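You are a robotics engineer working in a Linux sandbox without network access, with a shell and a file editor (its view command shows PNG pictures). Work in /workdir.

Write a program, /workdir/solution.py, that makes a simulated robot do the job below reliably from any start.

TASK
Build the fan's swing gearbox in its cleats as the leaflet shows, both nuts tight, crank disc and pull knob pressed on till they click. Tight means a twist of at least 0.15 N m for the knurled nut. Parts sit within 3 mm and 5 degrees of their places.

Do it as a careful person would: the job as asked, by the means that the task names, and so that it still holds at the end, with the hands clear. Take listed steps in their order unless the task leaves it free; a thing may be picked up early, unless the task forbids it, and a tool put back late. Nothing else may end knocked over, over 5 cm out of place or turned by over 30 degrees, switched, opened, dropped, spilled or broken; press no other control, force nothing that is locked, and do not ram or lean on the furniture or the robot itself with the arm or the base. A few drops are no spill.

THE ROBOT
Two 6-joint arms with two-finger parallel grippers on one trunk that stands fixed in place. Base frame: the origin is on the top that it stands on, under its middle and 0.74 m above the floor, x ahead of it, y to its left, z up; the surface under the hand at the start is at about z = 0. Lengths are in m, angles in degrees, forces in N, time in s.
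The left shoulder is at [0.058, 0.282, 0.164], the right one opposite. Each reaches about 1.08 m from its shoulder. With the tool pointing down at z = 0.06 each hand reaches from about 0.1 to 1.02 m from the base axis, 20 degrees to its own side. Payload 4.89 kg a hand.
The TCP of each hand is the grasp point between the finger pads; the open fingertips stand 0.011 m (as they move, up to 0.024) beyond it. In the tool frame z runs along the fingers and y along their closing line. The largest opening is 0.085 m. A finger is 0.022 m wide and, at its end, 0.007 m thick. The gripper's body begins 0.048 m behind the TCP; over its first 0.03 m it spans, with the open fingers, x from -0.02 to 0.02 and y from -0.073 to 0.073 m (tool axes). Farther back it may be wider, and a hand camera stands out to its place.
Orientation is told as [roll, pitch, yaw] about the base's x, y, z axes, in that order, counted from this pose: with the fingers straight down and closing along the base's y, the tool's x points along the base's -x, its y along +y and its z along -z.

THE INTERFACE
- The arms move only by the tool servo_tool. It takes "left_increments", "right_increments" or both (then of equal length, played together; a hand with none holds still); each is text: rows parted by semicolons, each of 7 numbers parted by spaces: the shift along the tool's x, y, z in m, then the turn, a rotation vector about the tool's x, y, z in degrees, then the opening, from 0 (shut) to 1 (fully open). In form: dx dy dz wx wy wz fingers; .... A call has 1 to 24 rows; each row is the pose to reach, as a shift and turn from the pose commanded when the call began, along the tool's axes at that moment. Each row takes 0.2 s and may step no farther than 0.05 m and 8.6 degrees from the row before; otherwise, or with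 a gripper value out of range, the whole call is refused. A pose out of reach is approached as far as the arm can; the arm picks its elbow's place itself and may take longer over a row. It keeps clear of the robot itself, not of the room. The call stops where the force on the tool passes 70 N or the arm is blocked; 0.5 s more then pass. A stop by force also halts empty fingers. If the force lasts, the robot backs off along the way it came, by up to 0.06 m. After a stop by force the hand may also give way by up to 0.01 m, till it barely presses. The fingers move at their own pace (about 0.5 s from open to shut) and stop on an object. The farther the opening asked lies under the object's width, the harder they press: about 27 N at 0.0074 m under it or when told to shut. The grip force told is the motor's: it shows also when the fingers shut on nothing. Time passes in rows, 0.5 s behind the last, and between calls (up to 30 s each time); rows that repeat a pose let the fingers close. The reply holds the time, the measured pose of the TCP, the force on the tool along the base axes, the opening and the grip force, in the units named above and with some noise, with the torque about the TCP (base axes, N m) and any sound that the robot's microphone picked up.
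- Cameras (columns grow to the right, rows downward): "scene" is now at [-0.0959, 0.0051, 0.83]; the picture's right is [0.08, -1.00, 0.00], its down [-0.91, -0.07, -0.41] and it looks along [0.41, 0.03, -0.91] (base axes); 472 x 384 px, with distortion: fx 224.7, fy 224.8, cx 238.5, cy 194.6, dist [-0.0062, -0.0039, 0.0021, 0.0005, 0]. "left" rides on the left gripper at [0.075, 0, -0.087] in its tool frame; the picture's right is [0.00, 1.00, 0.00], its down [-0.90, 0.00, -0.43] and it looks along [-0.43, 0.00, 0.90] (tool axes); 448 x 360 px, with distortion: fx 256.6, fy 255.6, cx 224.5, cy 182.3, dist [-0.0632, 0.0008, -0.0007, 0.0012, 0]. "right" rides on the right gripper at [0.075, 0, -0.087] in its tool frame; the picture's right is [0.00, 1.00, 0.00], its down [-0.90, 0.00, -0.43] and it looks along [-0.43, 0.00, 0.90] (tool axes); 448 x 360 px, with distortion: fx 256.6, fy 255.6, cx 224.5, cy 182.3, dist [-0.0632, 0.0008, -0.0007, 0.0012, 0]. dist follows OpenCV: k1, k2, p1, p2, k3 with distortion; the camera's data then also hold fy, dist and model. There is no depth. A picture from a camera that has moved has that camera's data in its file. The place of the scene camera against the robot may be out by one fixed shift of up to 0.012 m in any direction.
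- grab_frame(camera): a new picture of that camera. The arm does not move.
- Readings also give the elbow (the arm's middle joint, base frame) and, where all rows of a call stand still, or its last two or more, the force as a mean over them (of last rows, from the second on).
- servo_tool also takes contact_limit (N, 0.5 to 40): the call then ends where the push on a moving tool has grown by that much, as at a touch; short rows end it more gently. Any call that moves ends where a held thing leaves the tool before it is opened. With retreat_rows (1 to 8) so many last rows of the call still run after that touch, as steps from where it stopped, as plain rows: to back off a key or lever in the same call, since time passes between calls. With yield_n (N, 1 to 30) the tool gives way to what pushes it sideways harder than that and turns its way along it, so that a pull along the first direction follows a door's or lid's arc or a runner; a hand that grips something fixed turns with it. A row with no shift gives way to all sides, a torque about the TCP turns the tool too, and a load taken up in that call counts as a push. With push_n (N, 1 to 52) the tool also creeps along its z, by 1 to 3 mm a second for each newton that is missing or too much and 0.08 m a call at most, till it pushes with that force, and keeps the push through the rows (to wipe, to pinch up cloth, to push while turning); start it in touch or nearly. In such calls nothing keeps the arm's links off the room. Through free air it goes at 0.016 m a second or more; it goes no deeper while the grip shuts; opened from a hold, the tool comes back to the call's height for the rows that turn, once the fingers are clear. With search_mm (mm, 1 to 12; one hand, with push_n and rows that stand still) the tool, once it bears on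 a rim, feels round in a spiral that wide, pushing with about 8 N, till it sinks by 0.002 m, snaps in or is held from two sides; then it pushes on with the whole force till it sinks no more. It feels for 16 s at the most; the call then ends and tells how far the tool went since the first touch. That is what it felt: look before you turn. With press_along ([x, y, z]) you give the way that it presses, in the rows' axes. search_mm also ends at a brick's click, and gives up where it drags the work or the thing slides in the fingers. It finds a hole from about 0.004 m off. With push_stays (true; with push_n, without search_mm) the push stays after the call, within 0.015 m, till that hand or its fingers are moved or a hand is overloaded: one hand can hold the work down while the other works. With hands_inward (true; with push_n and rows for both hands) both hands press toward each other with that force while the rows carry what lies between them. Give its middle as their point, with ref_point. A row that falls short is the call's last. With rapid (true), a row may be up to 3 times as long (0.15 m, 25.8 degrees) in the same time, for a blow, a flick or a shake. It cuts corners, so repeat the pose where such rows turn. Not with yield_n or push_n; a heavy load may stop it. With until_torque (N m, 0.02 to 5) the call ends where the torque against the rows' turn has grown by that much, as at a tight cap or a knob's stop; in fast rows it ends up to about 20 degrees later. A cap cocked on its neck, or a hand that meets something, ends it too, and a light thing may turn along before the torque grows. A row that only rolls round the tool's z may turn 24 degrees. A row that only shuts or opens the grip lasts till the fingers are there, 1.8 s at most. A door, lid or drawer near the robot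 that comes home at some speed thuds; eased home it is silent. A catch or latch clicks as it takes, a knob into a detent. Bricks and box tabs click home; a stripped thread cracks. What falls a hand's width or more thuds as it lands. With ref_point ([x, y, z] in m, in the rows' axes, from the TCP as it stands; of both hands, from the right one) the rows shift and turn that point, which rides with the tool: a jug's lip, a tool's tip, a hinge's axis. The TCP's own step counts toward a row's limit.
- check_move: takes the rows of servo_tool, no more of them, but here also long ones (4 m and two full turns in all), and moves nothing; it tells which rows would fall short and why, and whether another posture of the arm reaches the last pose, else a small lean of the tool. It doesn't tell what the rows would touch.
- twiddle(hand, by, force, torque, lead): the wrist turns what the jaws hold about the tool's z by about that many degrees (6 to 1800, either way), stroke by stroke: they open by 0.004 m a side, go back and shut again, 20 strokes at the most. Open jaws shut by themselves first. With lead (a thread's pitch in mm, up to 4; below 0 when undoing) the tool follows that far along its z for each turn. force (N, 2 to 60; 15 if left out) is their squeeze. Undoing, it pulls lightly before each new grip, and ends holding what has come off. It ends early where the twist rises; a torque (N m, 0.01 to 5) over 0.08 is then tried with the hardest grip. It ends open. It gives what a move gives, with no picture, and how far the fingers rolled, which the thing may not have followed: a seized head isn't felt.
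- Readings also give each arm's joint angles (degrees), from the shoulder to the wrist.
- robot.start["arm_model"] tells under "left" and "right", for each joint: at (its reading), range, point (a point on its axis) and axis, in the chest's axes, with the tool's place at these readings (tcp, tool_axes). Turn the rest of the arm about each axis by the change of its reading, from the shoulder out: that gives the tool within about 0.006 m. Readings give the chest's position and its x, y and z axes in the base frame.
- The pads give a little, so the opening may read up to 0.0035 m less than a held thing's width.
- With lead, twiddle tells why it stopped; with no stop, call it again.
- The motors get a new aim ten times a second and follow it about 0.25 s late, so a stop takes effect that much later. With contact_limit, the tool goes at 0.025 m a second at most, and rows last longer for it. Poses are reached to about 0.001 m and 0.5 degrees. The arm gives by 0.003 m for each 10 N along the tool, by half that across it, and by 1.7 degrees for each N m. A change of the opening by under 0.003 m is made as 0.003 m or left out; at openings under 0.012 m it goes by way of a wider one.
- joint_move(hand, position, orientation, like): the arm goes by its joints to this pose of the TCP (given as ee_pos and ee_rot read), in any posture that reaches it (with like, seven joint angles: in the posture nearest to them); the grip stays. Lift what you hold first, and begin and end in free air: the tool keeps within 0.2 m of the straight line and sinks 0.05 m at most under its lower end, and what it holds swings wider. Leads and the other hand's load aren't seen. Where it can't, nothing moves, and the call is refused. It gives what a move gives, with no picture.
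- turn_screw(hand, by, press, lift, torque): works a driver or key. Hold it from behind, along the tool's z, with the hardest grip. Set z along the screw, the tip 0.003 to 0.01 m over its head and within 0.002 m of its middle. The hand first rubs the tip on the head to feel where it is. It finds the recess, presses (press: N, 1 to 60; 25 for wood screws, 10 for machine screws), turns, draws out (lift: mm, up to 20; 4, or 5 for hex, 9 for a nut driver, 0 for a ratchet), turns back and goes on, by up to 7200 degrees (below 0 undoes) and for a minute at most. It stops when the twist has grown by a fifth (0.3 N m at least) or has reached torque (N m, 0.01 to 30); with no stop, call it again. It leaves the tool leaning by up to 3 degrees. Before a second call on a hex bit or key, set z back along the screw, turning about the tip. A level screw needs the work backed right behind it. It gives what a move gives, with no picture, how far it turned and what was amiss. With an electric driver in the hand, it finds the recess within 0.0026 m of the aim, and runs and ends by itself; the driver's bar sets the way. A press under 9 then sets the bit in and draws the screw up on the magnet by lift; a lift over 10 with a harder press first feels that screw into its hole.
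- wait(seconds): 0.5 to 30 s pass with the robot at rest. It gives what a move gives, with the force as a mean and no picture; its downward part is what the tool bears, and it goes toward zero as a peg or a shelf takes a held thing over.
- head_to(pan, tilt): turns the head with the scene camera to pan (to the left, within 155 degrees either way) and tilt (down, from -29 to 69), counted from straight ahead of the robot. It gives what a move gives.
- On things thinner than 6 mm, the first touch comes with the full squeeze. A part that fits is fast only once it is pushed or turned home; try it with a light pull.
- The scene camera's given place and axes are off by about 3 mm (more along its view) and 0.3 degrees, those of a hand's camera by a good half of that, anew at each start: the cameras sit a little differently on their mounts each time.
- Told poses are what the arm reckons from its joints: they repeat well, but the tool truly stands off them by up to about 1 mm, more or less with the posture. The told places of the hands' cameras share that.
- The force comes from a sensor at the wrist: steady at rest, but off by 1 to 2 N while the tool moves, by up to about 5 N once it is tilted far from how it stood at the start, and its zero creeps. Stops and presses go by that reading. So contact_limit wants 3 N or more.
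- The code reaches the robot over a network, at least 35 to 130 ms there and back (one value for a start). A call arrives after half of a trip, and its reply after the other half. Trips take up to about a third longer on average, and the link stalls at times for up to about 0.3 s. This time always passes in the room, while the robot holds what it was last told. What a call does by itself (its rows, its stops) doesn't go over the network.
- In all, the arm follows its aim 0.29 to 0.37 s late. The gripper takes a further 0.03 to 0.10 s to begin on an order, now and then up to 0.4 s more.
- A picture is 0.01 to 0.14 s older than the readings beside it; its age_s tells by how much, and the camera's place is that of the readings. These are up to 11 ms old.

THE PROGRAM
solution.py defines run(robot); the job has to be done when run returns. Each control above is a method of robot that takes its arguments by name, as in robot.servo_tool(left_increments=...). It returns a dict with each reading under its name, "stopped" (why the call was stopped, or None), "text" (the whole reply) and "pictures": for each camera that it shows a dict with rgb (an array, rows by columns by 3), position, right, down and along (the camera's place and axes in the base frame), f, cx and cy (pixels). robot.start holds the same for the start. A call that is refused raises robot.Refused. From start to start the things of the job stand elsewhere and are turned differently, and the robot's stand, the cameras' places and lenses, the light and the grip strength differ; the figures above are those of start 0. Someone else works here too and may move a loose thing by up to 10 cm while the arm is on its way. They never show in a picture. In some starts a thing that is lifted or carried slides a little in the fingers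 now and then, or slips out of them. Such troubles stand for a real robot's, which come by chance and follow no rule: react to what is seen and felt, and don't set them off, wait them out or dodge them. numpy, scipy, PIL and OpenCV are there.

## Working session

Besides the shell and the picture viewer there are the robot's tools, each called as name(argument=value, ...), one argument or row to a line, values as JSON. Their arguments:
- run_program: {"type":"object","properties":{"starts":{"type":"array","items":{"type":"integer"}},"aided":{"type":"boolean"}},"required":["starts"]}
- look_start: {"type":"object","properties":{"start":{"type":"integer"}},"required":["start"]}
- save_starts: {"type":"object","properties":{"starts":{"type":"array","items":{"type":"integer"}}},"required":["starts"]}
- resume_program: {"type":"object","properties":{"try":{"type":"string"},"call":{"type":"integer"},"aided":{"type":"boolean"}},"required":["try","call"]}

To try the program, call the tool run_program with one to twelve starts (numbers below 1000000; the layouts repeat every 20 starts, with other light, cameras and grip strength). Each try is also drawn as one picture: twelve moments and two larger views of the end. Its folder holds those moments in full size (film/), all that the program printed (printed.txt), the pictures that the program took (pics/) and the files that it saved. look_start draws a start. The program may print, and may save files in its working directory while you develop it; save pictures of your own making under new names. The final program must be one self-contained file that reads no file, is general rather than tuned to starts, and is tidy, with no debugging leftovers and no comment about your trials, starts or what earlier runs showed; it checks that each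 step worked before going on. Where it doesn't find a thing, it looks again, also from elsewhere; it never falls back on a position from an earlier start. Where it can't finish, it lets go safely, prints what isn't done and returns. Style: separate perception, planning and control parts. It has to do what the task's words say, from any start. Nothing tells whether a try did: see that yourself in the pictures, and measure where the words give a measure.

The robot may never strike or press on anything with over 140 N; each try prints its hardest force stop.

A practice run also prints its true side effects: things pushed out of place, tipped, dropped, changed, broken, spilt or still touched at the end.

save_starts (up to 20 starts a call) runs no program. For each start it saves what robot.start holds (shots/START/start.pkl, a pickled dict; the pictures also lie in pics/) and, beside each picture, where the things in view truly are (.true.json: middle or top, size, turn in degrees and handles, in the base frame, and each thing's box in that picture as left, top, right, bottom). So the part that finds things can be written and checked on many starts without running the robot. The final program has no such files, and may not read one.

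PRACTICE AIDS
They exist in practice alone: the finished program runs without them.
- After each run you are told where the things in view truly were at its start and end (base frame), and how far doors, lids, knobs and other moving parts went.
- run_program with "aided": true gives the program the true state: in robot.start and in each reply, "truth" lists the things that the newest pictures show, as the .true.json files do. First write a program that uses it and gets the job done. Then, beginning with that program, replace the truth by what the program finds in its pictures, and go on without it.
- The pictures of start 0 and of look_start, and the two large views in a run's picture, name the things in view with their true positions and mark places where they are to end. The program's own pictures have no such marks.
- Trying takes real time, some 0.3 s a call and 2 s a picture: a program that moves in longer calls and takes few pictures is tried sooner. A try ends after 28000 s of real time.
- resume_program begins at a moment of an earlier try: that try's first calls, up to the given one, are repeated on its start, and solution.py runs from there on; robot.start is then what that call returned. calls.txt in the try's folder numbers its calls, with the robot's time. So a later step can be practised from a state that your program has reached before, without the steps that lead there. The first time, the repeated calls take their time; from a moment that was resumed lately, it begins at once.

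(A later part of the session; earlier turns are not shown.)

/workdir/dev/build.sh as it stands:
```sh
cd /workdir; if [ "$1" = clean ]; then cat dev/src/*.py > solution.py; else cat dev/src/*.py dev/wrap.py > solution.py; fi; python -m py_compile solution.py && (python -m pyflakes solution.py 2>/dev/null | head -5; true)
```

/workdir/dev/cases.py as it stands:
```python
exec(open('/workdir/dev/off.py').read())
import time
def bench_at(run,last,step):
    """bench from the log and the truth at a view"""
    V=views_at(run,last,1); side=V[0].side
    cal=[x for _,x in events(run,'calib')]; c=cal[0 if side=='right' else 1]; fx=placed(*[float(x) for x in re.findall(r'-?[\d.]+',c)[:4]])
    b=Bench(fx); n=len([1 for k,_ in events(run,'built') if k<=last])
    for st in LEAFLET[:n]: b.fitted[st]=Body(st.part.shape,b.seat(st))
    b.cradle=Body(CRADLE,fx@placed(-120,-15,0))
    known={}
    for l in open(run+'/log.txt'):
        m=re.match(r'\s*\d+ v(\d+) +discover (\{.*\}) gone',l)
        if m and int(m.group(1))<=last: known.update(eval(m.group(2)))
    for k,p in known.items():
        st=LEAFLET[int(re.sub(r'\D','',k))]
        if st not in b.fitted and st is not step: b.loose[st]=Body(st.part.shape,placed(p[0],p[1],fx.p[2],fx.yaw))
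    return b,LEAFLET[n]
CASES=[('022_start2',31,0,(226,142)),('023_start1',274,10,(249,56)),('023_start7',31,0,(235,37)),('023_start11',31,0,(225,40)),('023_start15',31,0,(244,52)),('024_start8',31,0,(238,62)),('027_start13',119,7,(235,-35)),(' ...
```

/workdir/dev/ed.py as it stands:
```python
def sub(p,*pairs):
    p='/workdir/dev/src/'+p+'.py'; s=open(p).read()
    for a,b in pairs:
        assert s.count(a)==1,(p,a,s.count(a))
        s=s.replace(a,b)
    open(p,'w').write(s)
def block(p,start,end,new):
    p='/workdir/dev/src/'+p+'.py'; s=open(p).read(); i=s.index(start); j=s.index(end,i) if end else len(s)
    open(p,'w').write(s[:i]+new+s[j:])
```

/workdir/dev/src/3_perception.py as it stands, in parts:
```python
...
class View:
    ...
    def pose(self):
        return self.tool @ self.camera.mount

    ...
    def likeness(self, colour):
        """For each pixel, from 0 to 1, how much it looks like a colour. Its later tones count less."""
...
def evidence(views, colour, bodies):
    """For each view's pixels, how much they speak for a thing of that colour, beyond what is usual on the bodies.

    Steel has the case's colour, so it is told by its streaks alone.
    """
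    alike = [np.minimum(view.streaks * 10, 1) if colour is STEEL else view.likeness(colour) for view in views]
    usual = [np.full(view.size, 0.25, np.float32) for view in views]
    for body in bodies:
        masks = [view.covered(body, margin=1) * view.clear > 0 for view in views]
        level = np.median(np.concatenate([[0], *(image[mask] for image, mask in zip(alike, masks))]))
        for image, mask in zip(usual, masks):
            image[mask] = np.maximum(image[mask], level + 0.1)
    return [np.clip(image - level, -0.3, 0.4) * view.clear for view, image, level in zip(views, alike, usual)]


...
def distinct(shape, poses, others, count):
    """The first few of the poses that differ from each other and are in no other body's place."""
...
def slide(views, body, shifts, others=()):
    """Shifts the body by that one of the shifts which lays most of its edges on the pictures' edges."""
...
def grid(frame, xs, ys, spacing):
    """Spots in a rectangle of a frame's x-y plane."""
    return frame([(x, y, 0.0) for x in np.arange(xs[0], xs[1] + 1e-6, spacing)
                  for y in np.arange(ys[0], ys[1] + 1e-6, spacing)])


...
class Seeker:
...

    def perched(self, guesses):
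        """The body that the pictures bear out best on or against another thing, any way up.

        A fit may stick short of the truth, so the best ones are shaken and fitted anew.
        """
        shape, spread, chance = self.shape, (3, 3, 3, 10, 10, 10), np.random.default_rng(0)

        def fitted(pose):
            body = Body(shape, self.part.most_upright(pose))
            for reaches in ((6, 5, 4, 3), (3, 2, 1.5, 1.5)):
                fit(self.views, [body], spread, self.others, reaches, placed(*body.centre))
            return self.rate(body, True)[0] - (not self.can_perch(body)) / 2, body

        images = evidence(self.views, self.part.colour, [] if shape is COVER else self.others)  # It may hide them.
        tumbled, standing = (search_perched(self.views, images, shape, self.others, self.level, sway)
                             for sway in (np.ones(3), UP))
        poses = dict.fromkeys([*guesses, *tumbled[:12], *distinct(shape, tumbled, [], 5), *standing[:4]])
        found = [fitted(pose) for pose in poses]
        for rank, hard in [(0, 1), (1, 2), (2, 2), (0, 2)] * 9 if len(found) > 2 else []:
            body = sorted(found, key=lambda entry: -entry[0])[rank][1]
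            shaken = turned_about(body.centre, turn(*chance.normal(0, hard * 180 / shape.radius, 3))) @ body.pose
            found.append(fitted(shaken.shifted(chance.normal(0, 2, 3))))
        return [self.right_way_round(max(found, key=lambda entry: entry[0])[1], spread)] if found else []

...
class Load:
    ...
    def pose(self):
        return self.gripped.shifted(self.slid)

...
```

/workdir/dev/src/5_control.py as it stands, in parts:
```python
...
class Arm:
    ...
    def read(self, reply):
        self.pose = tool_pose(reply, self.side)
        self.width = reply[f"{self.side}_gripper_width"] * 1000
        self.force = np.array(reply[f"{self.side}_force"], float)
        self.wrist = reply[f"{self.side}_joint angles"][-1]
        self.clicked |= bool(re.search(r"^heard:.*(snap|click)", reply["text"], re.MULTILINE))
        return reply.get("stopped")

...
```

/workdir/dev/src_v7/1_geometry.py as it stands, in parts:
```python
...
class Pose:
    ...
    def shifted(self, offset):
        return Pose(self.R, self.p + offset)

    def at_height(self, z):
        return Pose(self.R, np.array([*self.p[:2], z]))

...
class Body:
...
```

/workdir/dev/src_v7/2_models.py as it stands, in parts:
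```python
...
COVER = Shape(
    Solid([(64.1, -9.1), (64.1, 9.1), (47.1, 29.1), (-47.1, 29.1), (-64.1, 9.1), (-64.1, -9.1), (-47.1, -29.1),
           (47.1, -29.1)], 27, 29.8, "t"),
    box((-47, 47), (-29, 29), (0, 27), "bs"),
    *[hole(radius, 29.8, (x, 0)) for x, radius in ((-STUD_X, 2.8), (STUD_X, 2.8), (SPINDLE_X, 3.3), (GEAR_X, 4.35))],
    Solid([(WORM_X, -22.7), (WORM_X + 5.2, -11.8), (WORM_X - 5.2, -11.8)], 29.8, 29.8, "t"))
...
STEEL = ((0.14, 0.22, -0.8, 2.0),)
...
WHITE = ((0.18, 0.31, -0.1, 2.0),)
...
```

View /tmp/a.png

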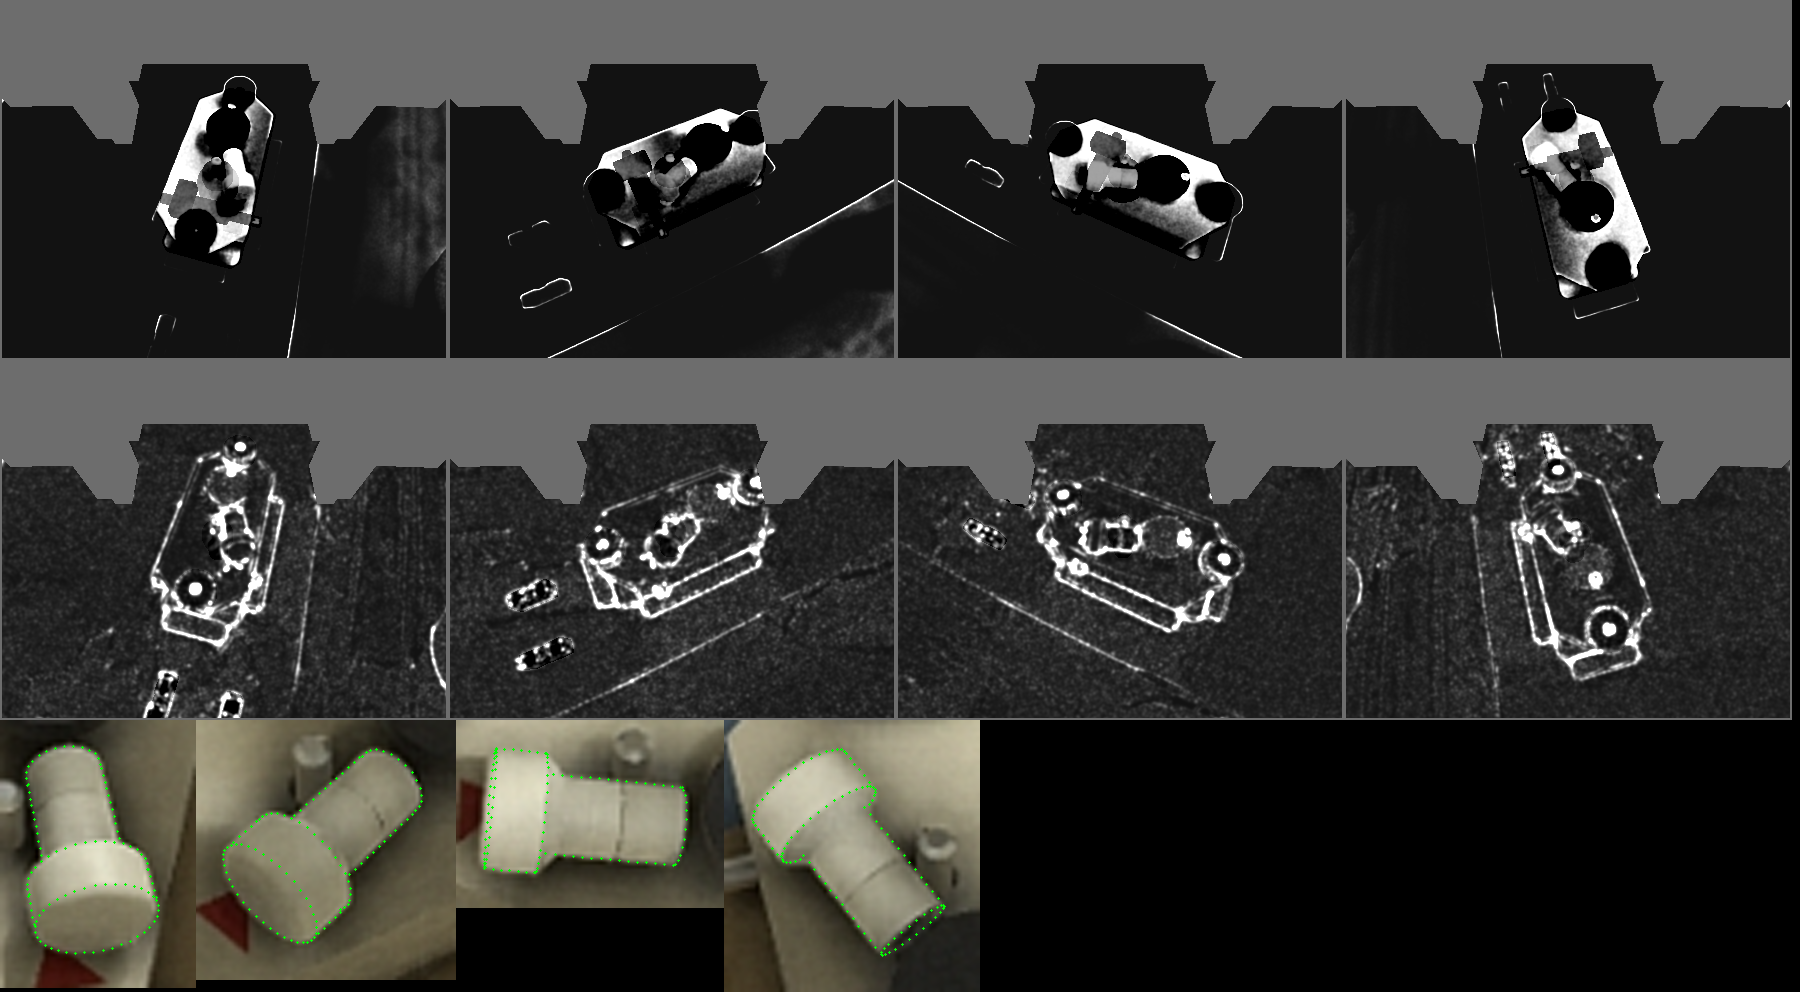

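```bash
cd /workdir; python - <<'E'
exec(open('dev/ed.py').read())
sub('3_perception',
("""    Steel has the case's colour, so it is told by its streaks alone.
    \"\"\"
    alike = [np.minimum(view.streaks * 10, 1) if colour is STEEL else view.likeness(colour) for view in views]
""","""    Steel has the case's colour and white the cover's, so these are told by their streaks alone.
    \"\"\"
    alike = [np.minimum(view.streaks * 10, 1) if colour in (STEEL, WHITE) else view.likeness(colour) for view in views]
"""))
E
OMP_NUM_THREADS=1 python dev/bench_drops.py 7 26 28 29 9 53
```

```text
 7 MISS 028_start14  175 pull knob        true [239. -51.  96.]   0 | [209.  -3.  46.] 152 e0.33 old0.27 merit 1.44 0 / 1.30 0 17s
26 MISS 030_start12  188 pull knob        true [229. -22.  74.]  81 | [207.  -5.  38.]  77 e0.41 old0.29 merit 1.52 0 / 1.40 0 17s
28 ok   030_start14  187 pull knob        true [317. -86.  32.]  81 | [317. -85.  32.]  81 e0.51 old0.01 merit 2.39 1 / 2.24 1 17s
29 ok   030_start15  162 pull knob        true [200.  48.  32.]  81 | [200.  47.  33.]  81 e0.69 old0.10 merit 2.53 1 / 2.39 1 18s
 9 MISS 028_start15  178 pull knob        true [147.  32.   8.]  81 | [209.  -8.  43.]  12 e0.44 old0.26 merit 1.58 0 / 1.51 0 16s
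53 MISS 030_start8   306 pull knob        true [153.  36.  17.] 139 | [210. -12.  48.]  99 e0.35 old0.15 merit 1.45 0 / 1.47 0 16s
```

```bash
cd /workdir; python - <<'E'
exec(open('dev/ed.py').read())
sub('3_perception',
("""    Steel has the case's colour and white the cover's, so these are told by their streaks alone.
    \"\"\"
    alike = [np.minimum(view.streaks * 10, 1) if colour in (STEEL, WHITE) else view.likeness(colour) for view in views]
""","""    Steel has the case's colour, so it is told by its streaks alone.
    \"\"\"
    alike = [np.minimum(view.streaks * 10, 1) if colour is STEEL else view.likeness(colour) for view in views]
"""),
("""    def perched(self, guesses):
""","""    def on_cover(self):
        \"\"\"The likeliest poses in which the part lies on the cover, by edges alone, since it may have its colour.\"\"\"
        tops = [body.pose.at_height(body.top) for body in self.others if body.shape is COVER and body.pose.upright]
        bodies = [slide(self.views, Body(self.shape, rest.shifted(top.p)), grid(top, (-56, 56), (-26, 26), 2) - top.p)
                  for top in tops for rests in self.rests() for rest in rests]
        return [body.pose for body in sorted(bodies, key=self.support)[-4:]]

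    def perched(self, guesses):
"""),
("[*guesses, *tumbled[:12], *distinct(shape, tumbled, [], 5), *standing[:4]]","[*guesses, *tumbled[:12], *distinct(shape, tumbled, [], 5), *standing[:4],\n                               *self.on_cover()]"))
E
OMP_NUM_THREADS=1 python dev/bench_drops.py 7 26 28 29 2 4 6 24 51 52 56
```

```text
 7 ok   028_start14  175 pull knob        true [239. -51.  96.]   0 | [239. -51.  96.]   1 e0.55 old0.16 merit 1.94 1 / 1.93 1 20s
26 ok   030_start12  188 pull knob        true [229. -22.  74.]  81 | [229. -22.  75.]  79 e0.71 old0.08 merit 1.98 0 / 2.09 1 21s
28 ok   030_start14  187 pull knob        true [317. -86.  32.]  81 | [317. -85.  32.]  81 e0.51 old0.01 merit 2.39 1 / 2.24 1 20s
29 ok   030_start15  162 pull knob        true [200.  48.  32.]  81 | [200.  47.  33.]  81 e0.69 old0.10 merit 2.53 1 / 2.39 1 20s
 2 ok   028_start10  177 knurled nut      true [265. -16.  73.]   0 | [265. -16.  73.]   2 e0.80 old0.03 merit 2.32 0 / 2.34 1 26s
 4 ok   028_start12  133 knurled nut      true [269. -23.  73.]   0 | [269. -24.  72.]   1 e0.82 old0.07 merit 2.48 1 / 2.45 1 26s
 6 ok   028_start14  149 crank disc       true [234. -90.  90.]   0 | [234. -90.  90.]   2 e0.69 old0.14 merit 2.25 1 / 2.18 1 27s
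24 ok   030_start12  133 knurled nut      true [250.   5.  73.]   0 | [250.   5.  73.]   2 e0.84 old0.07 merit 2.12 0 / 2.17 1 22s
51 ok   030_start8   215 knurled nut      true [253.  15.  74.]  19 | [253.  15.  75.]  20 e0.83 old0.09 merit 2.23 1 / 2.21 1 24s
52 ok   030_start8   254 crank disc       true [241. -66.  79.]   8 | [242. -66.  78.]   8 e0.58 old0.14 merit 1.81 0 / 1.94 1 27s
56 ok   023_start1   274 crank disc       true [249.  56.  79.]  49 | [249.  56.  78.]  46 e0.54 old0.05 merit 1.77 0 / 1.89 1 27s
```

```bash
cd /workdir; awk 'length>120' dev/src/*.py; sh dev/build.sh; cp -r dev/src dev/src_v8; tail -3 solution.py | cut -c1-150
```

```text
    out=io.StringIO()
    with contextlib.redirect_stdout(out): _run(_R)
    _say(out.getvalue().replace(': fitted\n',', ')); print(out.getvalue().split('fitted\n')[-1],'real %.0f cpu %.0f'%(_tm.time()-t,_tm.process_time()-
```

run_program(
  starts=[20,21,22,23,24,25,26,27,28,29,30,31],
  aided=false,
)

```text
start 20: the program ran to its end; ended at 1238 s after 962 calls; force stops 0; side effects: none; picture: runs/031_start20/film.png
truly, at the start (base frame, m): worm shaft middle [0.227, 0.085, 0.039], turned -90.0 degrees; bearing block middle [0.207, 0.15, 0.03], turned -90.0 degrees; bearing block middle [0.262, 0.15, 0.03], turned -90.0 degrees; large crank gear middle [0.322, 0.09, 0.047], turned -90.0 degrees; pinion spindle middle [0.327, 0.16, 0.05], turned -90.0 degrees; worm wheel middle [0.217, 0.22, 0.032], turned -90.0 degrees; clutch ring middle [0.287, 0.22, 0.028], turned -90.0 degrees; gearbox cover middle [0.317, -0.185, 0.039], turned -90.0 degrees; knurled nut middle [0.207, -0.285, 0.031], turned -90.0 degrees; knurled nut middle [0.267, -0.285, 0.031], turned -90.0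 degrees; crank disc middle [0.217, -0.16, 0.035], turned -90.0 degrees; pull knob middle [0.217, -0.22, 0.04], turned -90.0 degrees; leaflet middle [0.599, -0.051, 0.133], turned -91.0 degrees
truly, at the end (base frame, m): worm shaft middle [0.243, -0.003, 0.044], turned -90.0 degrees; bearing block middle [0.224, -0.003, 0.053], turned -90.0 degrees; bearing block middle [0.262, -0.004, 0.053], turned -90.0 degrees; large crank gear middle [0.242, -0.052, 0.053], turned -91.0 degrees; pinion spindle middle [0.242, -0.025, 0.055], turned -91.0 degrees; worm wheel middle [0.242, -0.025, 0.047], turned -91.0 degrees; clutch ring middle [0.242, -0.024, 0.058], turned -91.0 degrees; gearbox cover middle [0.242, -0.035, 0.051], turned -91.0 degrees; knurled nut middle [0.243, 0.02, 0.072], turned -122.0 degrees; knurled nut middle [0.242, -0.09, 0.072], turned -121.0 degrees; crank disc middle [0.242, -0.052, 0.077], turned -89.0 degrees; pull knob middle [0.242, -0.025, 0.086], turned -90.0 degrees; blue work shorts middle [0.49, -0.547, 0.004], its own corners (two of the hem, then the upper outer ends) [[0.254, -0.363, 0.002], [0.253, -0.374, 0.008], [0.731, -0.492, 0.007], [0.731, -0.488, -0.002]], the middle of its top edge [0.73, -0.687, 0.0], 53% lying open; leaflet middle [0.599, -0.051, 0.133], turned -91.0 degrees; blue job board middle [0.327, -0.035, 0.02], turned -90.0 degrees; gear case middle [0.242, -0.035, 0.05], turned -90.0 degrees
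The gearbox is built.
 real 1496 cpu 47

start 21: the program ran to its end; ended at 1246 s after 1024 calls; force stops 0; side effects: none; picture: runs/031_start21/film.png
truly, at the start (base frame, m): worm shaft middle [0.227, 0.185, 0.039], turned -90.0 degrees; bearing block middle [0.207, 0.25, 0.03], turned -90.0 degrees; bearing block middle [0.262, 0.25, 0.03], turned -90.0 degrees; large crank gear middle [0.322, 0.19, 0.047], turned -90.0 degrees; pinion spindle middle [0.327, 0.26, 0.05], turned -90.0 degrees; worm wheel middle [0.217, 0.32, 0.032], turned -90.0 degrees; clutch ring middle [0.287, 0.32, 0.028], turned -90.0 degrees; gearbox cover middle [0.317, -0.085, 0.039], turned -90.0 degrees; knurled nut middle [0.207, -0.185, 0.031], turned -90.0 degrees; knurled nut middle [0.267, -0.185, 0.031], turned -90.0 degrees; crank disc middle [0.217, -0.06, 0.035], turned -90.0 degrees; pull knob middle [0.217, -0.12, 0.04], turned -90.0 degrees; leaflet middle [0.601, 0.048, 0.133], turned -91.0 degrees; blue job board middle [0.327, 0.065, 0.02], turned -90.0 degrees; gear case middle [0.242, 0.065, 0.05], turned -90.0 degrees
truly, at the end (base frame, m): worm shaft middle [0.242, 0.096, 0.044], turned -91.0 degrees; bearing block middle [0.223, 0.097, 0.053], turned -91.0 degrees; bearing block middle [0.261, 0.096, 0.053], turned -91.0 degrees; large crank gear middle [0.242, 0.047, 0.053], turned -91.0 degrees; pinion spindle middle [0.242, 0.075, 0.055], turned -91.0 degrees; worm wheel middle [0.242, 0.074, 0.047], turned -91.0 degrees; clutch ring middle [0.242, 0.075, 0.058], turned -91.0 degrees; gearbox cover middle [0.242, 0.065, 0.051], turned -91.0 degrees; knurled nut middle [0.243, 0.12, 0.072], turned -122.0 degrees; knurled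 nut middle [0.242, 0.01, 0.072], turned -123.0 degrees; crank disc middle [0.242, 0.047, 0.077], turned -91.0 degrees; pull knob middle [0.242, 0.075, 0.086], turned -90.0 degrees; blue work shorts middle [0.49, -0.447, 0.004], its own corners (two of the hem, then the upper outer ends) [[0.254, -0.263, 0.002], [0.253, -0.274, 0.008], [0.731, -0.392, 0.007], [0.731, -0.388, -0.002]], the middle of its top edge [0.73, -0.587, 0.0], 53% lying open; leaflet middle [0.601, 0.048, 0.133], turned -91.0 degrees; blue job board middle [0.327, 0.065, 0.02], turned -90.0 degrees; gear case middle [0.242, 0.065, 0.05], turned -90.0 degrees
The gearbox is built.
 real 1605 cpu 48

start 22: the program ran to its end; ended at 1152 s after 734 calls; force stops 0; side effects: none; picture: runs/031_start22/film.png
truly, at the start (base frame, m): worm shaft middle [0.227, 0.135, 0.039], turned -90.0 degrees; bearing block middle [0.207, 0.2, 0.03], turned -90.0 degrees; bearing block middle [0.262, 0.2, 0.03], turned -90.0 degrees; large crank gear middle [0.322, 0.14, 0.047], turned -90.0 degrees; pinion spindle middle [0.327, 0.21, 0.05], turned -90.0 degrees; worm wheel middle [0.217, 0.27, 0.032], turned -90.0 degrees; clutch ring middle [0.287, 0.27, 0.028], turned -90.0 degrees; gearbox cover middle [0.317, -0.135, 0.039], turned -90.0 degrees; knurled nut middle [0.207, -0.235, 0.031], turned -90.0 degrees; knurled nut middle [0.267, -0.235, 0.031], turned -90.0 degrees; crank disc middle [0.217, -0.11, 0.035], turned -90.0 degrees; pull knob middle [0.217, -0.17, 0.04], turned -90.0 degrees; leaflet middle [0.602, 0.016, 0.133], turned -90.0 degrees; blue job board middle [0.327, 0.015, 0.02], turned -90.0 degrees; gear case middle [0.242, 0.015, 0.05], turned -90.0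 degrees
truly, at the end (base frame, m): worm shaft middle [0.242, 0.047, 0.044], turned -90.0 degrees; bearing block middle [0.223, 0.047, 0.053], turned -90.0 degrees; bearing block middle [0.261, 0.047, 0.053], turned -91.0 degrees; large crank gear middle [0.242, -0.003, 0.053], turned -90.0 degrees; pinion spindle middle [0.242, 0.025, 0.055], turned -91.0 degrees; worm wheel middle [0.242, 0.025, 0.047], turned -91.0 degrees; clutch ring middle [0.242, 0.025, 0.058], turned -145.0 degrees; gearbox cover middle [0.242, 0.015, 0.051], turned -90.0 degrees; knurled nut middle [0.242, 0.07, 0.072], turned -124.0 degrees; knurled nut middle [0.241, -0.04, 0.072], turned -123.0 degrees; crank disc middle [0.242, -0.003, 0.077], turned -90.0 degrees; pull knob middle [0.242, 0.025, 0.086], turned -90.0 degrees; blue work shorts middle [0.49, -0.497, 0.004], its own corners (two of the hem, then the upper outer ends) [[0.254, -0.313, 0.002], [0.253, -0.324, 0.008], [0.731, -0.442, 0.007], [0.731, -0.438, -0.002]], the middle of its top edge [0.73, -0.637, 0.0], 53% lying open; leaflet middle [0.602, 0.016, 0.133], turned -90.0 degrees; blue job board middle [0.327, 0.015, 0.02], turned -90.0 degrees; gear case middle [0.242, 0.015, 0.05], turned -91.0 degrees
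The gearbox is built.
 real 1412 cpu 44

start 23: the program ran to its end; ended at 1291 s after 1615 calls; force stops 0; side effects: none; picture: runs/031_start23/film.png
truly, at the start (base frame, m): worm shaft middle [0.177, 0.135, 0.039], turned -90.0 degrees; bearing block middle [0.157, 0.2, 0.03], turned -90.0 degrees; bearing block middle [0.212, 0.2, 0.03], turned -90.0 degrees; large crank gear middle [0.272, 0.14, 0.047], turned -90.0 degrees; pinion spindle middle [0.277, 0.21, 0.05], turned -90.0 degrees; clutch ring middle [0.237, 0.27, 0.028], turned -90.0 degrees; gearbox cover middle [0.267, -0.135, 0.039], turned -90.0 degrees; knurled nut middle [0.157, -0.235, 0.031], turned -90.0 degrees; knurled nut middle [0.217, -0.235, 0.031], turned -90.0 degrees; crank disc middle [0.167, -0.11, 0.035], turned -90.0 degrees; pull knob middle [0.167, -0.17, 0.04], turned -90.0 degrees; leaflet middle [0.547, 0.015, 0.133], turned -90.0 degrees; blue job board middle [0.277, 0.015, 0.02], turned -90.0 degrees
truly, at the end (base frame, m): worm shaft middle [0.191, 0.047, 0.044], turned -91.0 degrees; large crank gear middle [0.192, -0.003, 0.053], turned -90.0 degrees; pinion spindle middle [0.192, 0.025, 0.055], turned -90.0 degrees; gearbox cover middle [0.191, 0.015, 0.051], turned -90.0 degrees; knurled nut middle [0.192, 0.07, 0.072], turned -122.0 degrees; knurled nut middle [0.192, -0.04, 0.072], turned -119.0 degrees; crank disc middle [0.192, -0.003, 0.077], turned -91.0 degrees; pull knob middle [0.192, 0.025, 0.086], turned -90.0 degrees; blue work shorts middle [0.44, -0.497, 0.004], its own corners (two of the hem, then the upper outer ends) [[0.204, -0.313, 0.002], [0.203, -0.324, 0.008], [0.681, -0.442, 0.007], [0.681, -0.438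, -0.002]], the middle of its top edge [0.68, -0.637, 0.0], 53% lying open; leaflet middle [0.547, 0.015, 0.133], turned -90.0 degrees; blue job board middle [0.277, 0.015, 0.02], turned -90.0 degrees
The gearbox is built.
 real 1727 cpu 64

start 24: the program ran to its end; ended at 1204 s after 997 calls; force stops 0; side effects: none; picture: runs/031_start24/film.png
truly, at the start (base frame, m): worm shaft middle [0.227, 0.085, 0.039], turned -90.0 degrees; bearing block middle [0.207, 0.15, 0.03], turned -90.0 degrees; bearing block middle [0.262, 0.15, 0.03], turned -90.0 degrees; large crank gear middle [0.322, 0.09, 0.047], turned -90.0 degrees; pinion spindle middle [0.327, 0.16, 0.05], turned -90.0 degrees; worm wheel middle [0.217, 0.22, 0.032], turned -90.0 degrees; clutch ring middle [0.287, 0.22, 0.028], turned -90.0 degrees; gearbox cover middle [0.317, -0.185, 0.039], turned -90.0 degrees; knurled nut middle [0.207, -0.285, 0.031], turned -90.0 degrees; knurled nut middle [0.267, -0.285, 0.031], turned -90.0 degrees; crank disc middle [0.217, -0.16, 0.035], turned -90.0 degrees; pull knob middle [0.217, -0.22, 0.04], turned -90.0 degrees; leaflet middle [0.597, -0.035, 0.133], turned -90.0 degrees; blue job board middle [0.327, -0.035, 0.02], turned -90.0 degrees
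truly, at the end (base frame, m): worm shaft middle [0.242, -0.004, 0.044], turned -90.0 degrees; bearing block middle [0.224, -0.004, 0.053], turned -90.0 degrees; bearing block middle [0.261, -0.004, 0.053], turned -90.0 degrees; large crank gear middle [0.242, -0.053, 0.053], turned -90.0 degrees; pinion spindle middle [0.242, -0.026, 0.055], turned -90.0 degrees; worm wheel middle [0.242, -0.025, 0.047], turned -90.0 degrees; clutch ring middle [0.242, -0.025, 0.058], turned -90.0 degrees; gearbox cover middle [0.243, -0.035, 0.051], turned -90.0 degrees; knurled nut middle [0.242, 0.02, 0.072], turned -123.0 degrees; knurled nut middle [0.243, -0.09, 0.072], turned -118.0 degrees; crank disc middle [0.242, -0.053, 0.077], turned -90.0 degrees; pull knob middle [0.242, -0.026, 0.086], turned -90.0 degrees; blue work shorts middle [0.49, -0.547, 0.004], its own corners (two of the hem, then the upper outer ends) [[0.254, -0.363, 0.002], [0.253, -0.374, 0.008], [0.731, -0.492, 0.007], [0.731, -0.488, -0.002]], the middle of its top edge [0.73, -0.687, 0.0], 53% lying open; leaflet middle [0.597, -0.035, 0.133], turned -90.0 degrees; blue job board middle [0.327, -0.035, 0.02], turned -90.0 degrees; gear case middle [0.242, -0.035, 0.05], turned -90.0 degrees
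The gearbox is built.
 real 1574 cpu 48

start 25: the program ran to its end; ended at 1498 s after 1441 calls; force stops 0; side effects: none; picture: runs/031_start25/film.png
truly, at the start (base frame, m): worm shaft middle [0.177, 0.135, 0.039], turned -90.0 degrees; bearing block middle [0.157, 0.2, 0.03], turned -90.0 degrees; bearing block middle [0.212, 0.2, 0.03], turned -90.0 degrees; large crank gear middle [0.272, 0.14, 0.047], turned -90.0 degrees; pinion spindle middle [0.277, 0.21, 0.05], turned -90.0 degrees; worm wheel middle [0.167, 0.27, 0.032], turned -90.0 degrees; clutch ring middle [0.237, 0.27, 0.028], turned -90.0 degrees; gearbox cover middle [0.267, -0.135, 0.039], turned -90.0 degrees; knurled nut middle [0.217, -0.235, 0.031], turned -90.0 degrees; crank disc middle [0.167, -0.11, 0.035], turned -90.0 degrees; pull knob middle [0.167, -0.17, 0.04], turned -90.0 degrees; leaflet middle [0.547, 0.015, 0.133], turned -90.0 degrees; blue job board middle [0.277, 0.015, 0.02], turned -90.0 degrees; gear case middle [0.192, 0.015, 0.05], turned -90.0 degrees
truly, at the end (base frame, m): worm shaft middle [0.193, 0.047, 0.044], turned -90.0 degrees; bearing block middle [0.174, 0.047, 0.053], turned -90.0 degrees; bearing block middle [0.211, 0.047, 0.053], turned -90.0 degrees; large crank gear middle [0.192, -0.003, 0.053], turned -91.0 degrees; pinion spindle middle [0.192, 0.025, 0.055], turned -91.0 degrees; worm wheel middle [0.192, 0.025, 0.047], turned -90.0 degrees; clutch ring middle [0.192, 0.025, 0.058], turned -90.0 degrees; gearbox cover middle [0.192, 0.015, 0.051], turned -90.0 degrees; knurled nut middle [0.193, 0.07, 0.072], turned -124.0 degrees; knurled nut middle [0.193, -0.04, 0.072], turned -125.0 degrees; crank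 disc middle [0.192, -0.003, 0.077], turned -91.0 degrees; pull knob middle [0.192, 0.025, 0.086], turned -90.0 degrees; blue work shorts middle [0.44, -0.497, 0.004], its own corners (two of the hem, then the upper outer ends) [[0.204, -0.313, 0.002], [0.203, -0.324, 0.008], [0.681, -0.442, 0.007], [0.681, -0.438, -0.002]], the middle of its top edge [0.68, -0.637, 0.0], 53% lying open; leaflet middle [0.547, 0.015, 0.133], turned -90.0 degrees; blue job board middle [0.277, 0.015, 0.02], turned -90.0 degrees
The gearbox is built.
 real 1865 cpu 119

start 26: the program ran to its end; ended at 1502 s after 1162 calls; force stops 0; side effects: none; picture: runs/031_start26/film.png
truly, at the start (base frame, m): worm shaft middle [0.227, 0.085, 0.039], turned -90.0 degrees; bearing block middle [0.262, 0.15, 0.03], turned -90.0 degrees; large crank gear middle [0.322, 0.09, 0.047], turned -90.0 degrees; pinion spindle middle [0.327, 0.16, 0.05], turned -90.0 degrees; clutch ring middle [0.287, 0.22, 0.028], turned -90.0 degrees; gearbox cover middle [0.317, -0.185, 0.039], turned -90.0 degrees; knurled nut middle [0.207, -0.285, 0.031], turned -90.0 degrees; knurled nut middle [0.267, -0.285, 0.031], turned -90.0 degrees; crank disc middle [0.217, -0.16, 0.035], turned -90.0 degrees; pull knob middle [0.217, -0.22, 0.04], turned -90.0 degrees; leaflet middle [0.597, -0.035, 0.133], turned -90.0 degrees; blue job board middle [0.327, -0.035, 0.02], turned -90.0 degrees; gear case middle [0.242, -0.035, 0.05], turned -90.0 degrees; blue work shorts middle [0.49, -0.547, 0.004], its own corners (two of the hem, then the upper outer ends) [[0.254, -0.363, 0.002], [0.253, -0.374, 0.008], [0.731, -0.492, 0.007], [0.731, -0.488, -0.002]], the middle of its top edge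 [0.73, -0.687, 0.0], 53% lying open
truly, at the end (base frame, m): worm shaft middle [0.243, -0.004, 0.044], turned -90.0 degrees; bearing block middle [0.224, -0.004, 0.053], turned -90.0 degrees; bearing block middle [0.262, -0.004, 0.053], turned -90.0 degrees; large crank gear middle [0.242, -0.053, 0.053], turned -91.0 degrees; pinion spindle middle [0.242, -0.025, 0.055], turned -91.0 degrees; worm wheel middle [0.242, -0.025, 0.047], turned -91.0 degrees; clutch ring middle [0.242, -0.025, 0.058], turned -91.0 degrees; gearbox cover middle [0.242, -0.035, 0.051], turned -90.0 degrees; knurled nut middle [0.243, 0.02, 0.072], turned -127.0 degrees; knurled nut middle [0.242, -0.09, 0.072], turned -126.0 degrees; crank disc middle [0.242, -0.053, 0.077], turned -90.0 degrees; pull knob middle [0.242, -0.025, 0.086], turned -90.0 degrees; blue work shorts middle [0.49, -0.547, 0.004], its own corners (two of the hem, then the upper outer ends) [[0.254, -0.363, 0.002], [0.253, -0.374, 0.008], [0.731, -0.492, 0.007], [0.731, -0.488, -0.002]], the middle of its top edge [0.73, -0.687, 0.0], 53% lying open; leaflet middle [0.597, -0.035, 0.133], turned -90.0 degrees; blue job board middle [0.327, -0.035, 0.02], turned -90.0 degrees; gear case middle [0.242, -0.035, 0.05], turned -91.0 degrees
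The gearbox is built.
 real 1761 cpu 132

start 27: the program ran to its end; ended at 1230 s after 1044 calls; force stops 0; side effects: none; picture: runs/031_start27/film.png
truly, at the start (base frame, m): worm shaft middle [0.227, 0.085, 0.039], turned -90.0 degrees; bearing block middle [0.207, 0.15, 0.03], turned -90.0 degrees; bearing block middle [0.262, 0.15, 0.03], turned -90.0 degrees; large crank gear middle [0.322, 0.09, 0.047], turned -90.0 degrees; pinion spindle middle [0.327, 0.16, 0.05], turned -90.0 degrees; worm wheel middle [0.217, 0.22, 0.032], turned -90.0 degrees; clutch ring middle [0.287, 0.22, 0.028], turned -90.0 degrees; gearbox cover middle [0.317, -0.185, 0.039], turned -90.0 degrees; knurled nut middle [0.207, -0.285, 0.031], turned -90.0 degrees; knurled nut middle [0.267, -0.285, 0.031], turned -90.0 degrees; crank disc middle [0.217, -0.16, 0.035], turned -90.0 degrees; pull knob middle [0.217, -0.22, 0.04], turned -90.0 degrees; leaflet middle [0.597, -0.035, 0.133], turned -90.0 degrees; blue job board middle [0.327, -0.035, 0.02], turned -90.0 degrees; gear case middle [0.242, -0.035, 0.05], turned -90.0 degrees; blue work shorts middle [0.49, -0.547, 0.004], its own corners (two of the hem, then the upper outer ends) [[0.254, -0.363, 0.002], [0.253, -0.374, 0.008], [0.731, -0.492, 0.007], [0.731, -0.488, -0.002]], the middle of its top edge [0.73, -0.687, 0.0], 53% lying open
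truly, at the end (base frame, m): worm shaft middle [0.242, -0.003, 0.044], turned -90.0 degrees; bearing block middle [0.223, -0.004, 0.053], turned -90.0 degrees; bearing block middle [0.261, -0.003, 0.053], turned -90.0 degrees; large crank gear middle [0.242, -0.053, 0.053], turned -89.0 degrees; pinion spindle middle [0.242, -0.025, 0.055], turned -90.0 degrees; worm wheel middle [0.242, -0.025, 0.047], turned -90.0 degrees; clutch ring middle [0.242, -0.025, 0.058], turned -90.0 degrees; gearbox cover middle [0.242, -0.035, 0.051], turned -89.0 degrees; knurled nut middle [0.242, 0.02, 0.072], turned -124.0 degrees; knurled nut middle [0.243, -0.09, 0.072], turned -119.0 degrees; crank disc middle [0.242, -0.053, 0.077], turned -89.0 degrees; pull knob middle [0.242, -0.025, 0.086], turned -90.0 degrees; blue work shorts middle [0.49, -0.547, 0.004], its own corners (two of the hem, then the upper outer ends) [[0.254, -0.363, 0.002], [0.253, -0.374, 0.008], [0.731, -0.492, 0.007], [0.731, -0.488, -0.002]], the middle of its top edge [0.73, -0.687, 0.0], 53% lying open; leaflet middle [0.597, -0.035, 0.133], turned -90.0 degrees; blue job board middle [0.327, -0.035, 0.02], turned -90.0 degrees; gear case middle [0.242, -0.035, 0.05], turned -90.0 degrees
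The gearbox is built.
 real 1516 cpu 80

start 28: the program ran to its end; ended at 1406 s after 1303 calls; force stops 0; side effects: none; picture: runs/031_start28/film.png
truly, at the start (base frame, m): worm shaft middle [0.227, 0.085, 0.039], turned -90.0 degrees; bearing block middle [0.207, 0.15, 0.03], turned -90.0 degrees; bearing block middle [0.262, 0.15, 0.03], turned -90.0 degrees; large crank gear middle [0.322, 0.09, 0.047], turned -90.0 degrees; pinion spindle middle [0.327, 0.16, 0.05], turned -90.0 degrees; worm wheel middle [0.217, 0.22, 0.032], turned -90.0 degrees; clutch ring middle [0.287, 0.22, 0.028], turned -90.0 degrees; gearbox cover middle [0.317, -0.185, 0.039], turned -90.0 degrees; knurled nut middle [0.207, -0.285, 0.031], turned -90.0 degrees; knurled nut middle [0.267, -0.285, 0.031], turned -90.0 degrees; crank disc middle [0.217, -0.16, 0.035], turned -90.0 degrees; pull knob middle [0.217, -0.22, 0.04], turned -90.0 degrees; leaflet middle [0.597, -0.035, 0.133], turned -90.0 degrees; blue job board middle [0.327, -0.035, 0.02], turned -90.0 degrees
truly, at the end (base frame, m): worm shaft middle [0.242, -0.003, 0.044], turned -90.0 degrees; bearing block middle [0.261, -0.003, 0.053], turned -90.0 degrees; bearing block middle [0.223, -0.003, 0.053], turned -90.0 degrees; large crank gear middle [0.242, -0.053, 0.053], turned -89.0 degrees; pinion spindle middle [0.242, -0.025, 0.055], turned -80.0 degrees; worm wheel middle [0.242, -0.025, 0.047], turned -91.0 degrees; clutch ring middle [0.242, -0.025, 0.058], turned -91.0 degrees; gearbox cover middle [0.242, -0.034, 0.051], turned -90.0 degrees; knurled nut middle [0.242, 0.02, 0.072], turned -124.0 degrees; knurled nut middle [0.242, -0.09, 0.072], turned -123.0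 degrees; crank disc middle [0.242, -0.053, 0.077], turned -89.0 degrees; pull knob middle [0.242, -0.025, 0.086], turned -90.0 degrees; blue work shorts middle [0.49, -0.547, 0.004], its own corners (two of the hem, then the upper outer ends) [[0.254, -0.363, 0.002], [0.253, -0.374, 0.008], [0.731, -0.492, 0.007], [0.731, -0.488, -0.002]], the middle of its top edge [0.73, -0.687, 0.0], 53% lying open; leaflet middle [0.597, -0.035, 0.133], turned -90.0 degrees; blue job board middle [0.327, -0.035, 0.02], turned -90.0 degrees; gear case middle [0.242, -0.035, 0.05], turned -90.0 degrees
The gearbox is built.
 real 1765 cpu 105

start 29: the program ran to its end; ended at 975 s after 688 calls; force stops 0; side effects: none; picture: runs/031_start29/film.png
truly, at the start (base frame, m): worm shaft middle [0.227, 0.085, 0.039], turned -90.0 degrees; bearing block middle [0.207, 0.15, 0.03], turned -90.0 degrees; bearing block middle [0.262, 0.15, 0.03], turned -90.0 degrees; large crank gear middle [0.322, 0.09, 0.047], turned -90.0 degrees; pinion spindle middle [0.327, 0.16, 0.05], turned -90.0 degrees; clutch ring middle [0.287, 0.22, 0.028], turned -90.0 degrees; gearbox cover middle [0.317, -0.185, 0.039], turned -90.0 degrees; knurled nut middle [0.207, -0.285, 0.031], turned -90.0 degrees; knurled nut middle [0.267, -0.285, 0.031], turned -90.0 degrees; crank disc middle [0.217, -0.16, 0.035], turned -90.0 degrees; pull knob middle [0.217, -0.22, 0.04], turned -90.0 degrees; leaflet middle [0.597, -0.035, 0.133], turned -90.0 degrees; blue job board middle [0.327, -0.035, 0.02], turned -90.0 degrees; gear case middle [0.242, -0.035, 0.05], turned -90.0 degrees; blue work shorts middle [0.49, -0.547, 0.004], its own corners (two of the hem, then the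 upper outer ends) [[0.254, -0.363, 0.002], [0.253, -0.374, 0.008], [0.731, -0.492, 0.007], [0.731, -0.488, -0.002]], the middle of its top edge [0.73, -0.687, 0.0], 53% lying open
truly, at the end (base frame, m): worm shaft middle [0.242, -0.003, 0.044], turned -90.0 degrees; bearing block middle [0.223, -0.003, 0.053], turned -90.0 degrees; bearing block middle [0.261, -0.004, 0.053], turned -90.0 degrees; large crank gear middle [0.242, -0.053, 0.053], turned -90.0 degrees; pinion spindle middle [0.242, -0.025, 0.055], turned -90.0 degrees; worm wheel middle [0.329, 0.039, 0.032], turned 54.0 degrees; clutch ring middle [0.287, 0.22, 0.028], turned -90.0 degrees; gearbox cover middle [0.317, -0.185, 0.039], turned -90.0 degrees; knurled nut middle [0.207, -0.285, 0.031], turned -90.0 degrees; knurled nut middle [0.267, -0.285, 0.031], turned -90.0 degrees; crank disc middle [0.217, -0.16, 0.035], turned -90.0 degrees; pull knob middle [0.217, -0.22, 0.04], turned -90.0 degrees; blue work shorts middle [0.49, -0.547, 0.004], its own corners (two of the hem, then the upper outer ends) [[0.254, -0.363, 0.002], [0.253, -0.374, 0.008], [0.731, -0.492, 0.007], [0.731, -0.488, -0.002]], the middle of its top edge [0.73, -0.687, 0.0], 53% lying open; leaflet middle [0.597, -0.035, 0.133], turned -90.0 degrees; blue job board middle [0.327, -0.035, 0.02], turned -90.0 degrees; gear case middle [0.242, -0.035, 0.05], turned -90.0 degrees
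Stopped: the worm wheel would not go on.
Not done: worm wheel, clutch ring, cover, knurled nut, knurled nut, crank disc, pull knob.
 real 1012 cpu 157

start 30: the program ran to its end; ended at 1242 s after 995 calls; force stops 0; side effects: none; picture: runs/031_start30/film.png
truly, at the start (base frame, m): worm shaft middle [0.227, 0.085, 0.039], turned -90.0 degrees; bearing block middle [0.207, 0.15, 0.03], turned -90.0 degrees; bearing block middle [0.262, 0.15, 0.03], turned -90.0 degrees; large crank gear middle [0.322, 0.09, 0.047], turned -90.0 degrees; pinion spindle middle [0.327, 0.16, 0.05], turned -90.0 degrees; worm wheel middle [0.217, 0.22, 0.032], turned -90.0 degrees; clutch ring middle [0.287, 0.22, 0.028], turned -90.0 degrees; gearbox cover middle [0.317, -0.185, 0.039], turned -90.0 degrees; knurled nut middle [0.207, -0.285, 0.031], turned -90.0 degrees; knurled nut middle [0.267, -0.285, 0.031], turned -90.0 degrees; crank disc middle [0.217, -0.16, 0.035], turned -90.0 degrees; pull knob middle [0.217, -0.22, 0.04], turned -90.0 degrees; leaflet middle [0.597, -0.035, 0.133], turned -90.0 degrees; blue job board middle [0.327, -0.035, 0.02], turned -90.0 degrees; gear case middle [0.242, -0.035, 0.05], turned -90.0 degrees
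truly, at the end (base frame, m): worm shaft middle [0.242, -0.004, 0.044], turned -89.0 degrees; bearing block middle [0.223, -0.004, 0.053], turned -90.0 degrees; bearing block middle [0.261, -0.003, 0.053], turned -90.0 degrees; large crank gear middle [0.242, -0.053, 0.053], turned -89.0 degrees; pinion spindle middle [0.242, -0.025, 0.055], turned -90.0 degrees; worm wheel middle [0.242, -0.025, 0.047], turned -90.0 degrees; clutch ring middle [0.242, -0.025, 0.058], turned -90.0 degrees; gearbox cover middle [0.242, -0.035, 0.051], turned -89.0 degrees; knurled nut middle [0.242, 0.02, 0.072], turned -125.0 degrees; knurled nut middle [0.243, -0.09, 0.072], turned -124.0 degrees; crank disc middle [0.242, -0.053, 0.077], turned -90.0 degrees; pull knob middle [0.242, -0.025, 0.086], turned -90.0 degrees; blue work shorts middle [0.49, -0.547, 0.004], its own corners (two of the hem, then the upper outer ends) [[0.254, -0.363, 0.002], [0.253, -0.374, 0.008], [0.731, -0.492, 0.007], [0.731, -0.488, -0.002]], the middle of its top edge [0.73, -0.687, 0.0], 53% lying open; leaflet middle [0.597, -0.035, 0.133], turned -90.0 degrees; blue job board middle [0.327, -0.035, 0.02], turned -90.0 degrees; gear case middle [0.242, -0.035, 0.05], turned -90.0 degrees
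The gearbox is built.
 real 1554 cpu 47

start 31: the program ran to its end; ended at 1288 s after 975 calls; force stops 0; side effects: none; picture: runs/031_start31/film.png
truly, at the start (base frame, m): worm shaft middle [0.227, 0.085, 0.039], turned -90.0 degrees; bearing block middle [0.207, 0.15, 0.03], turned -90.0 degrees; bearing block middle [0.262, 0.15, 0.03], turned -90.0 degrees; large crank gear middle [0.322, 0.09, 0.047], turned -90.0 degrees; pinion spindle middle [0.327, 0.16, 0.05], turned -90.0 degrees; worm wheel middle [0.217, 0.22, 0.032], turned -90.0 degrees; clutch ring middle [0.287, 0.22, 0.028], turned -90.0 degrees; gearbox cover middle [0.317, -0.185, 0.039], turned -90.0 degrees; knurled nut middle [0.207, -0.285, 0.031], turned -90.0 degrees; knurled nut middle [0.267, -0.285, 0.031], turned -90.0 degrees; crank disc middle [0.217, -0.16, 0.035], turned -90.0 degrees; pull knob middle [0.217, -0.22, 0.04], turned -90.0 degrees; leaflet middle [0.597, -0.035, 0.133], turned -90.0 degrees; blue job board middle [0.327, -0.035, 0.02], turned -90.0 degrees; gear case middle [0.242, -0.035, 0.05], turned -90.0 degrees
truly, at the end (base frame, m): worm shaft middle [0.243, -0.004, 0.044], turned -90.0 degrees; bearing block middle [0.224, -0.003, 0.053], turned -91.0 degrees; bearing block middle [0.261, -0.004, 0.053], turned -90.0 degrees; large crank gear middle [0.242, -0.053, 0.053], turned -90.0 degrees; pinion spindle middle [0.242, -0.025, 0.055], turned -90.0 degrees; worm wheel middle [0.242, -0.025, 0.047], turned -91.0 degrees; clutch ring middle [0.242, -0.025, 0.058], turned -91.0 degrees; gearbox cover middle [0.242, -0.035, 0.051], turned -91.0 degrees; knurled nut middle [0.243, 0.02, 0.072], turned -117.0 degrees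; knurled nut middle [0.242, -0.09, 0.072], turned -120.0 degrees; crank disc middle [0.242, -0.053, 0.077], turned -90.0 degrees; pull knob middle [0.242, -0.025, 0.086], turned -90.0 degrees; blue work shorts middle [0.49, -0.547, 0.004], its own corners (two of the hem, then the upper outer ends) [[0.254, -0.363, 0.002], [0.253, -0.374, 0.008], [0.731, -0.492, 0.007], [0.731, -0.488, -0.002]], the middle of its top edge [0.73, -0.687, 0.0], 53% lying open; leaflet middle [0.597, -0.035, 0.133], turned -90.0 degrees; blue job board middle [0.327, -0.035, 0.02], turned -90.0 degrees; gear case middle [0.242, -0.035, 0.05], turned -90.0 degrees
The gearbox is built.
 real 1548 cpu 47
```

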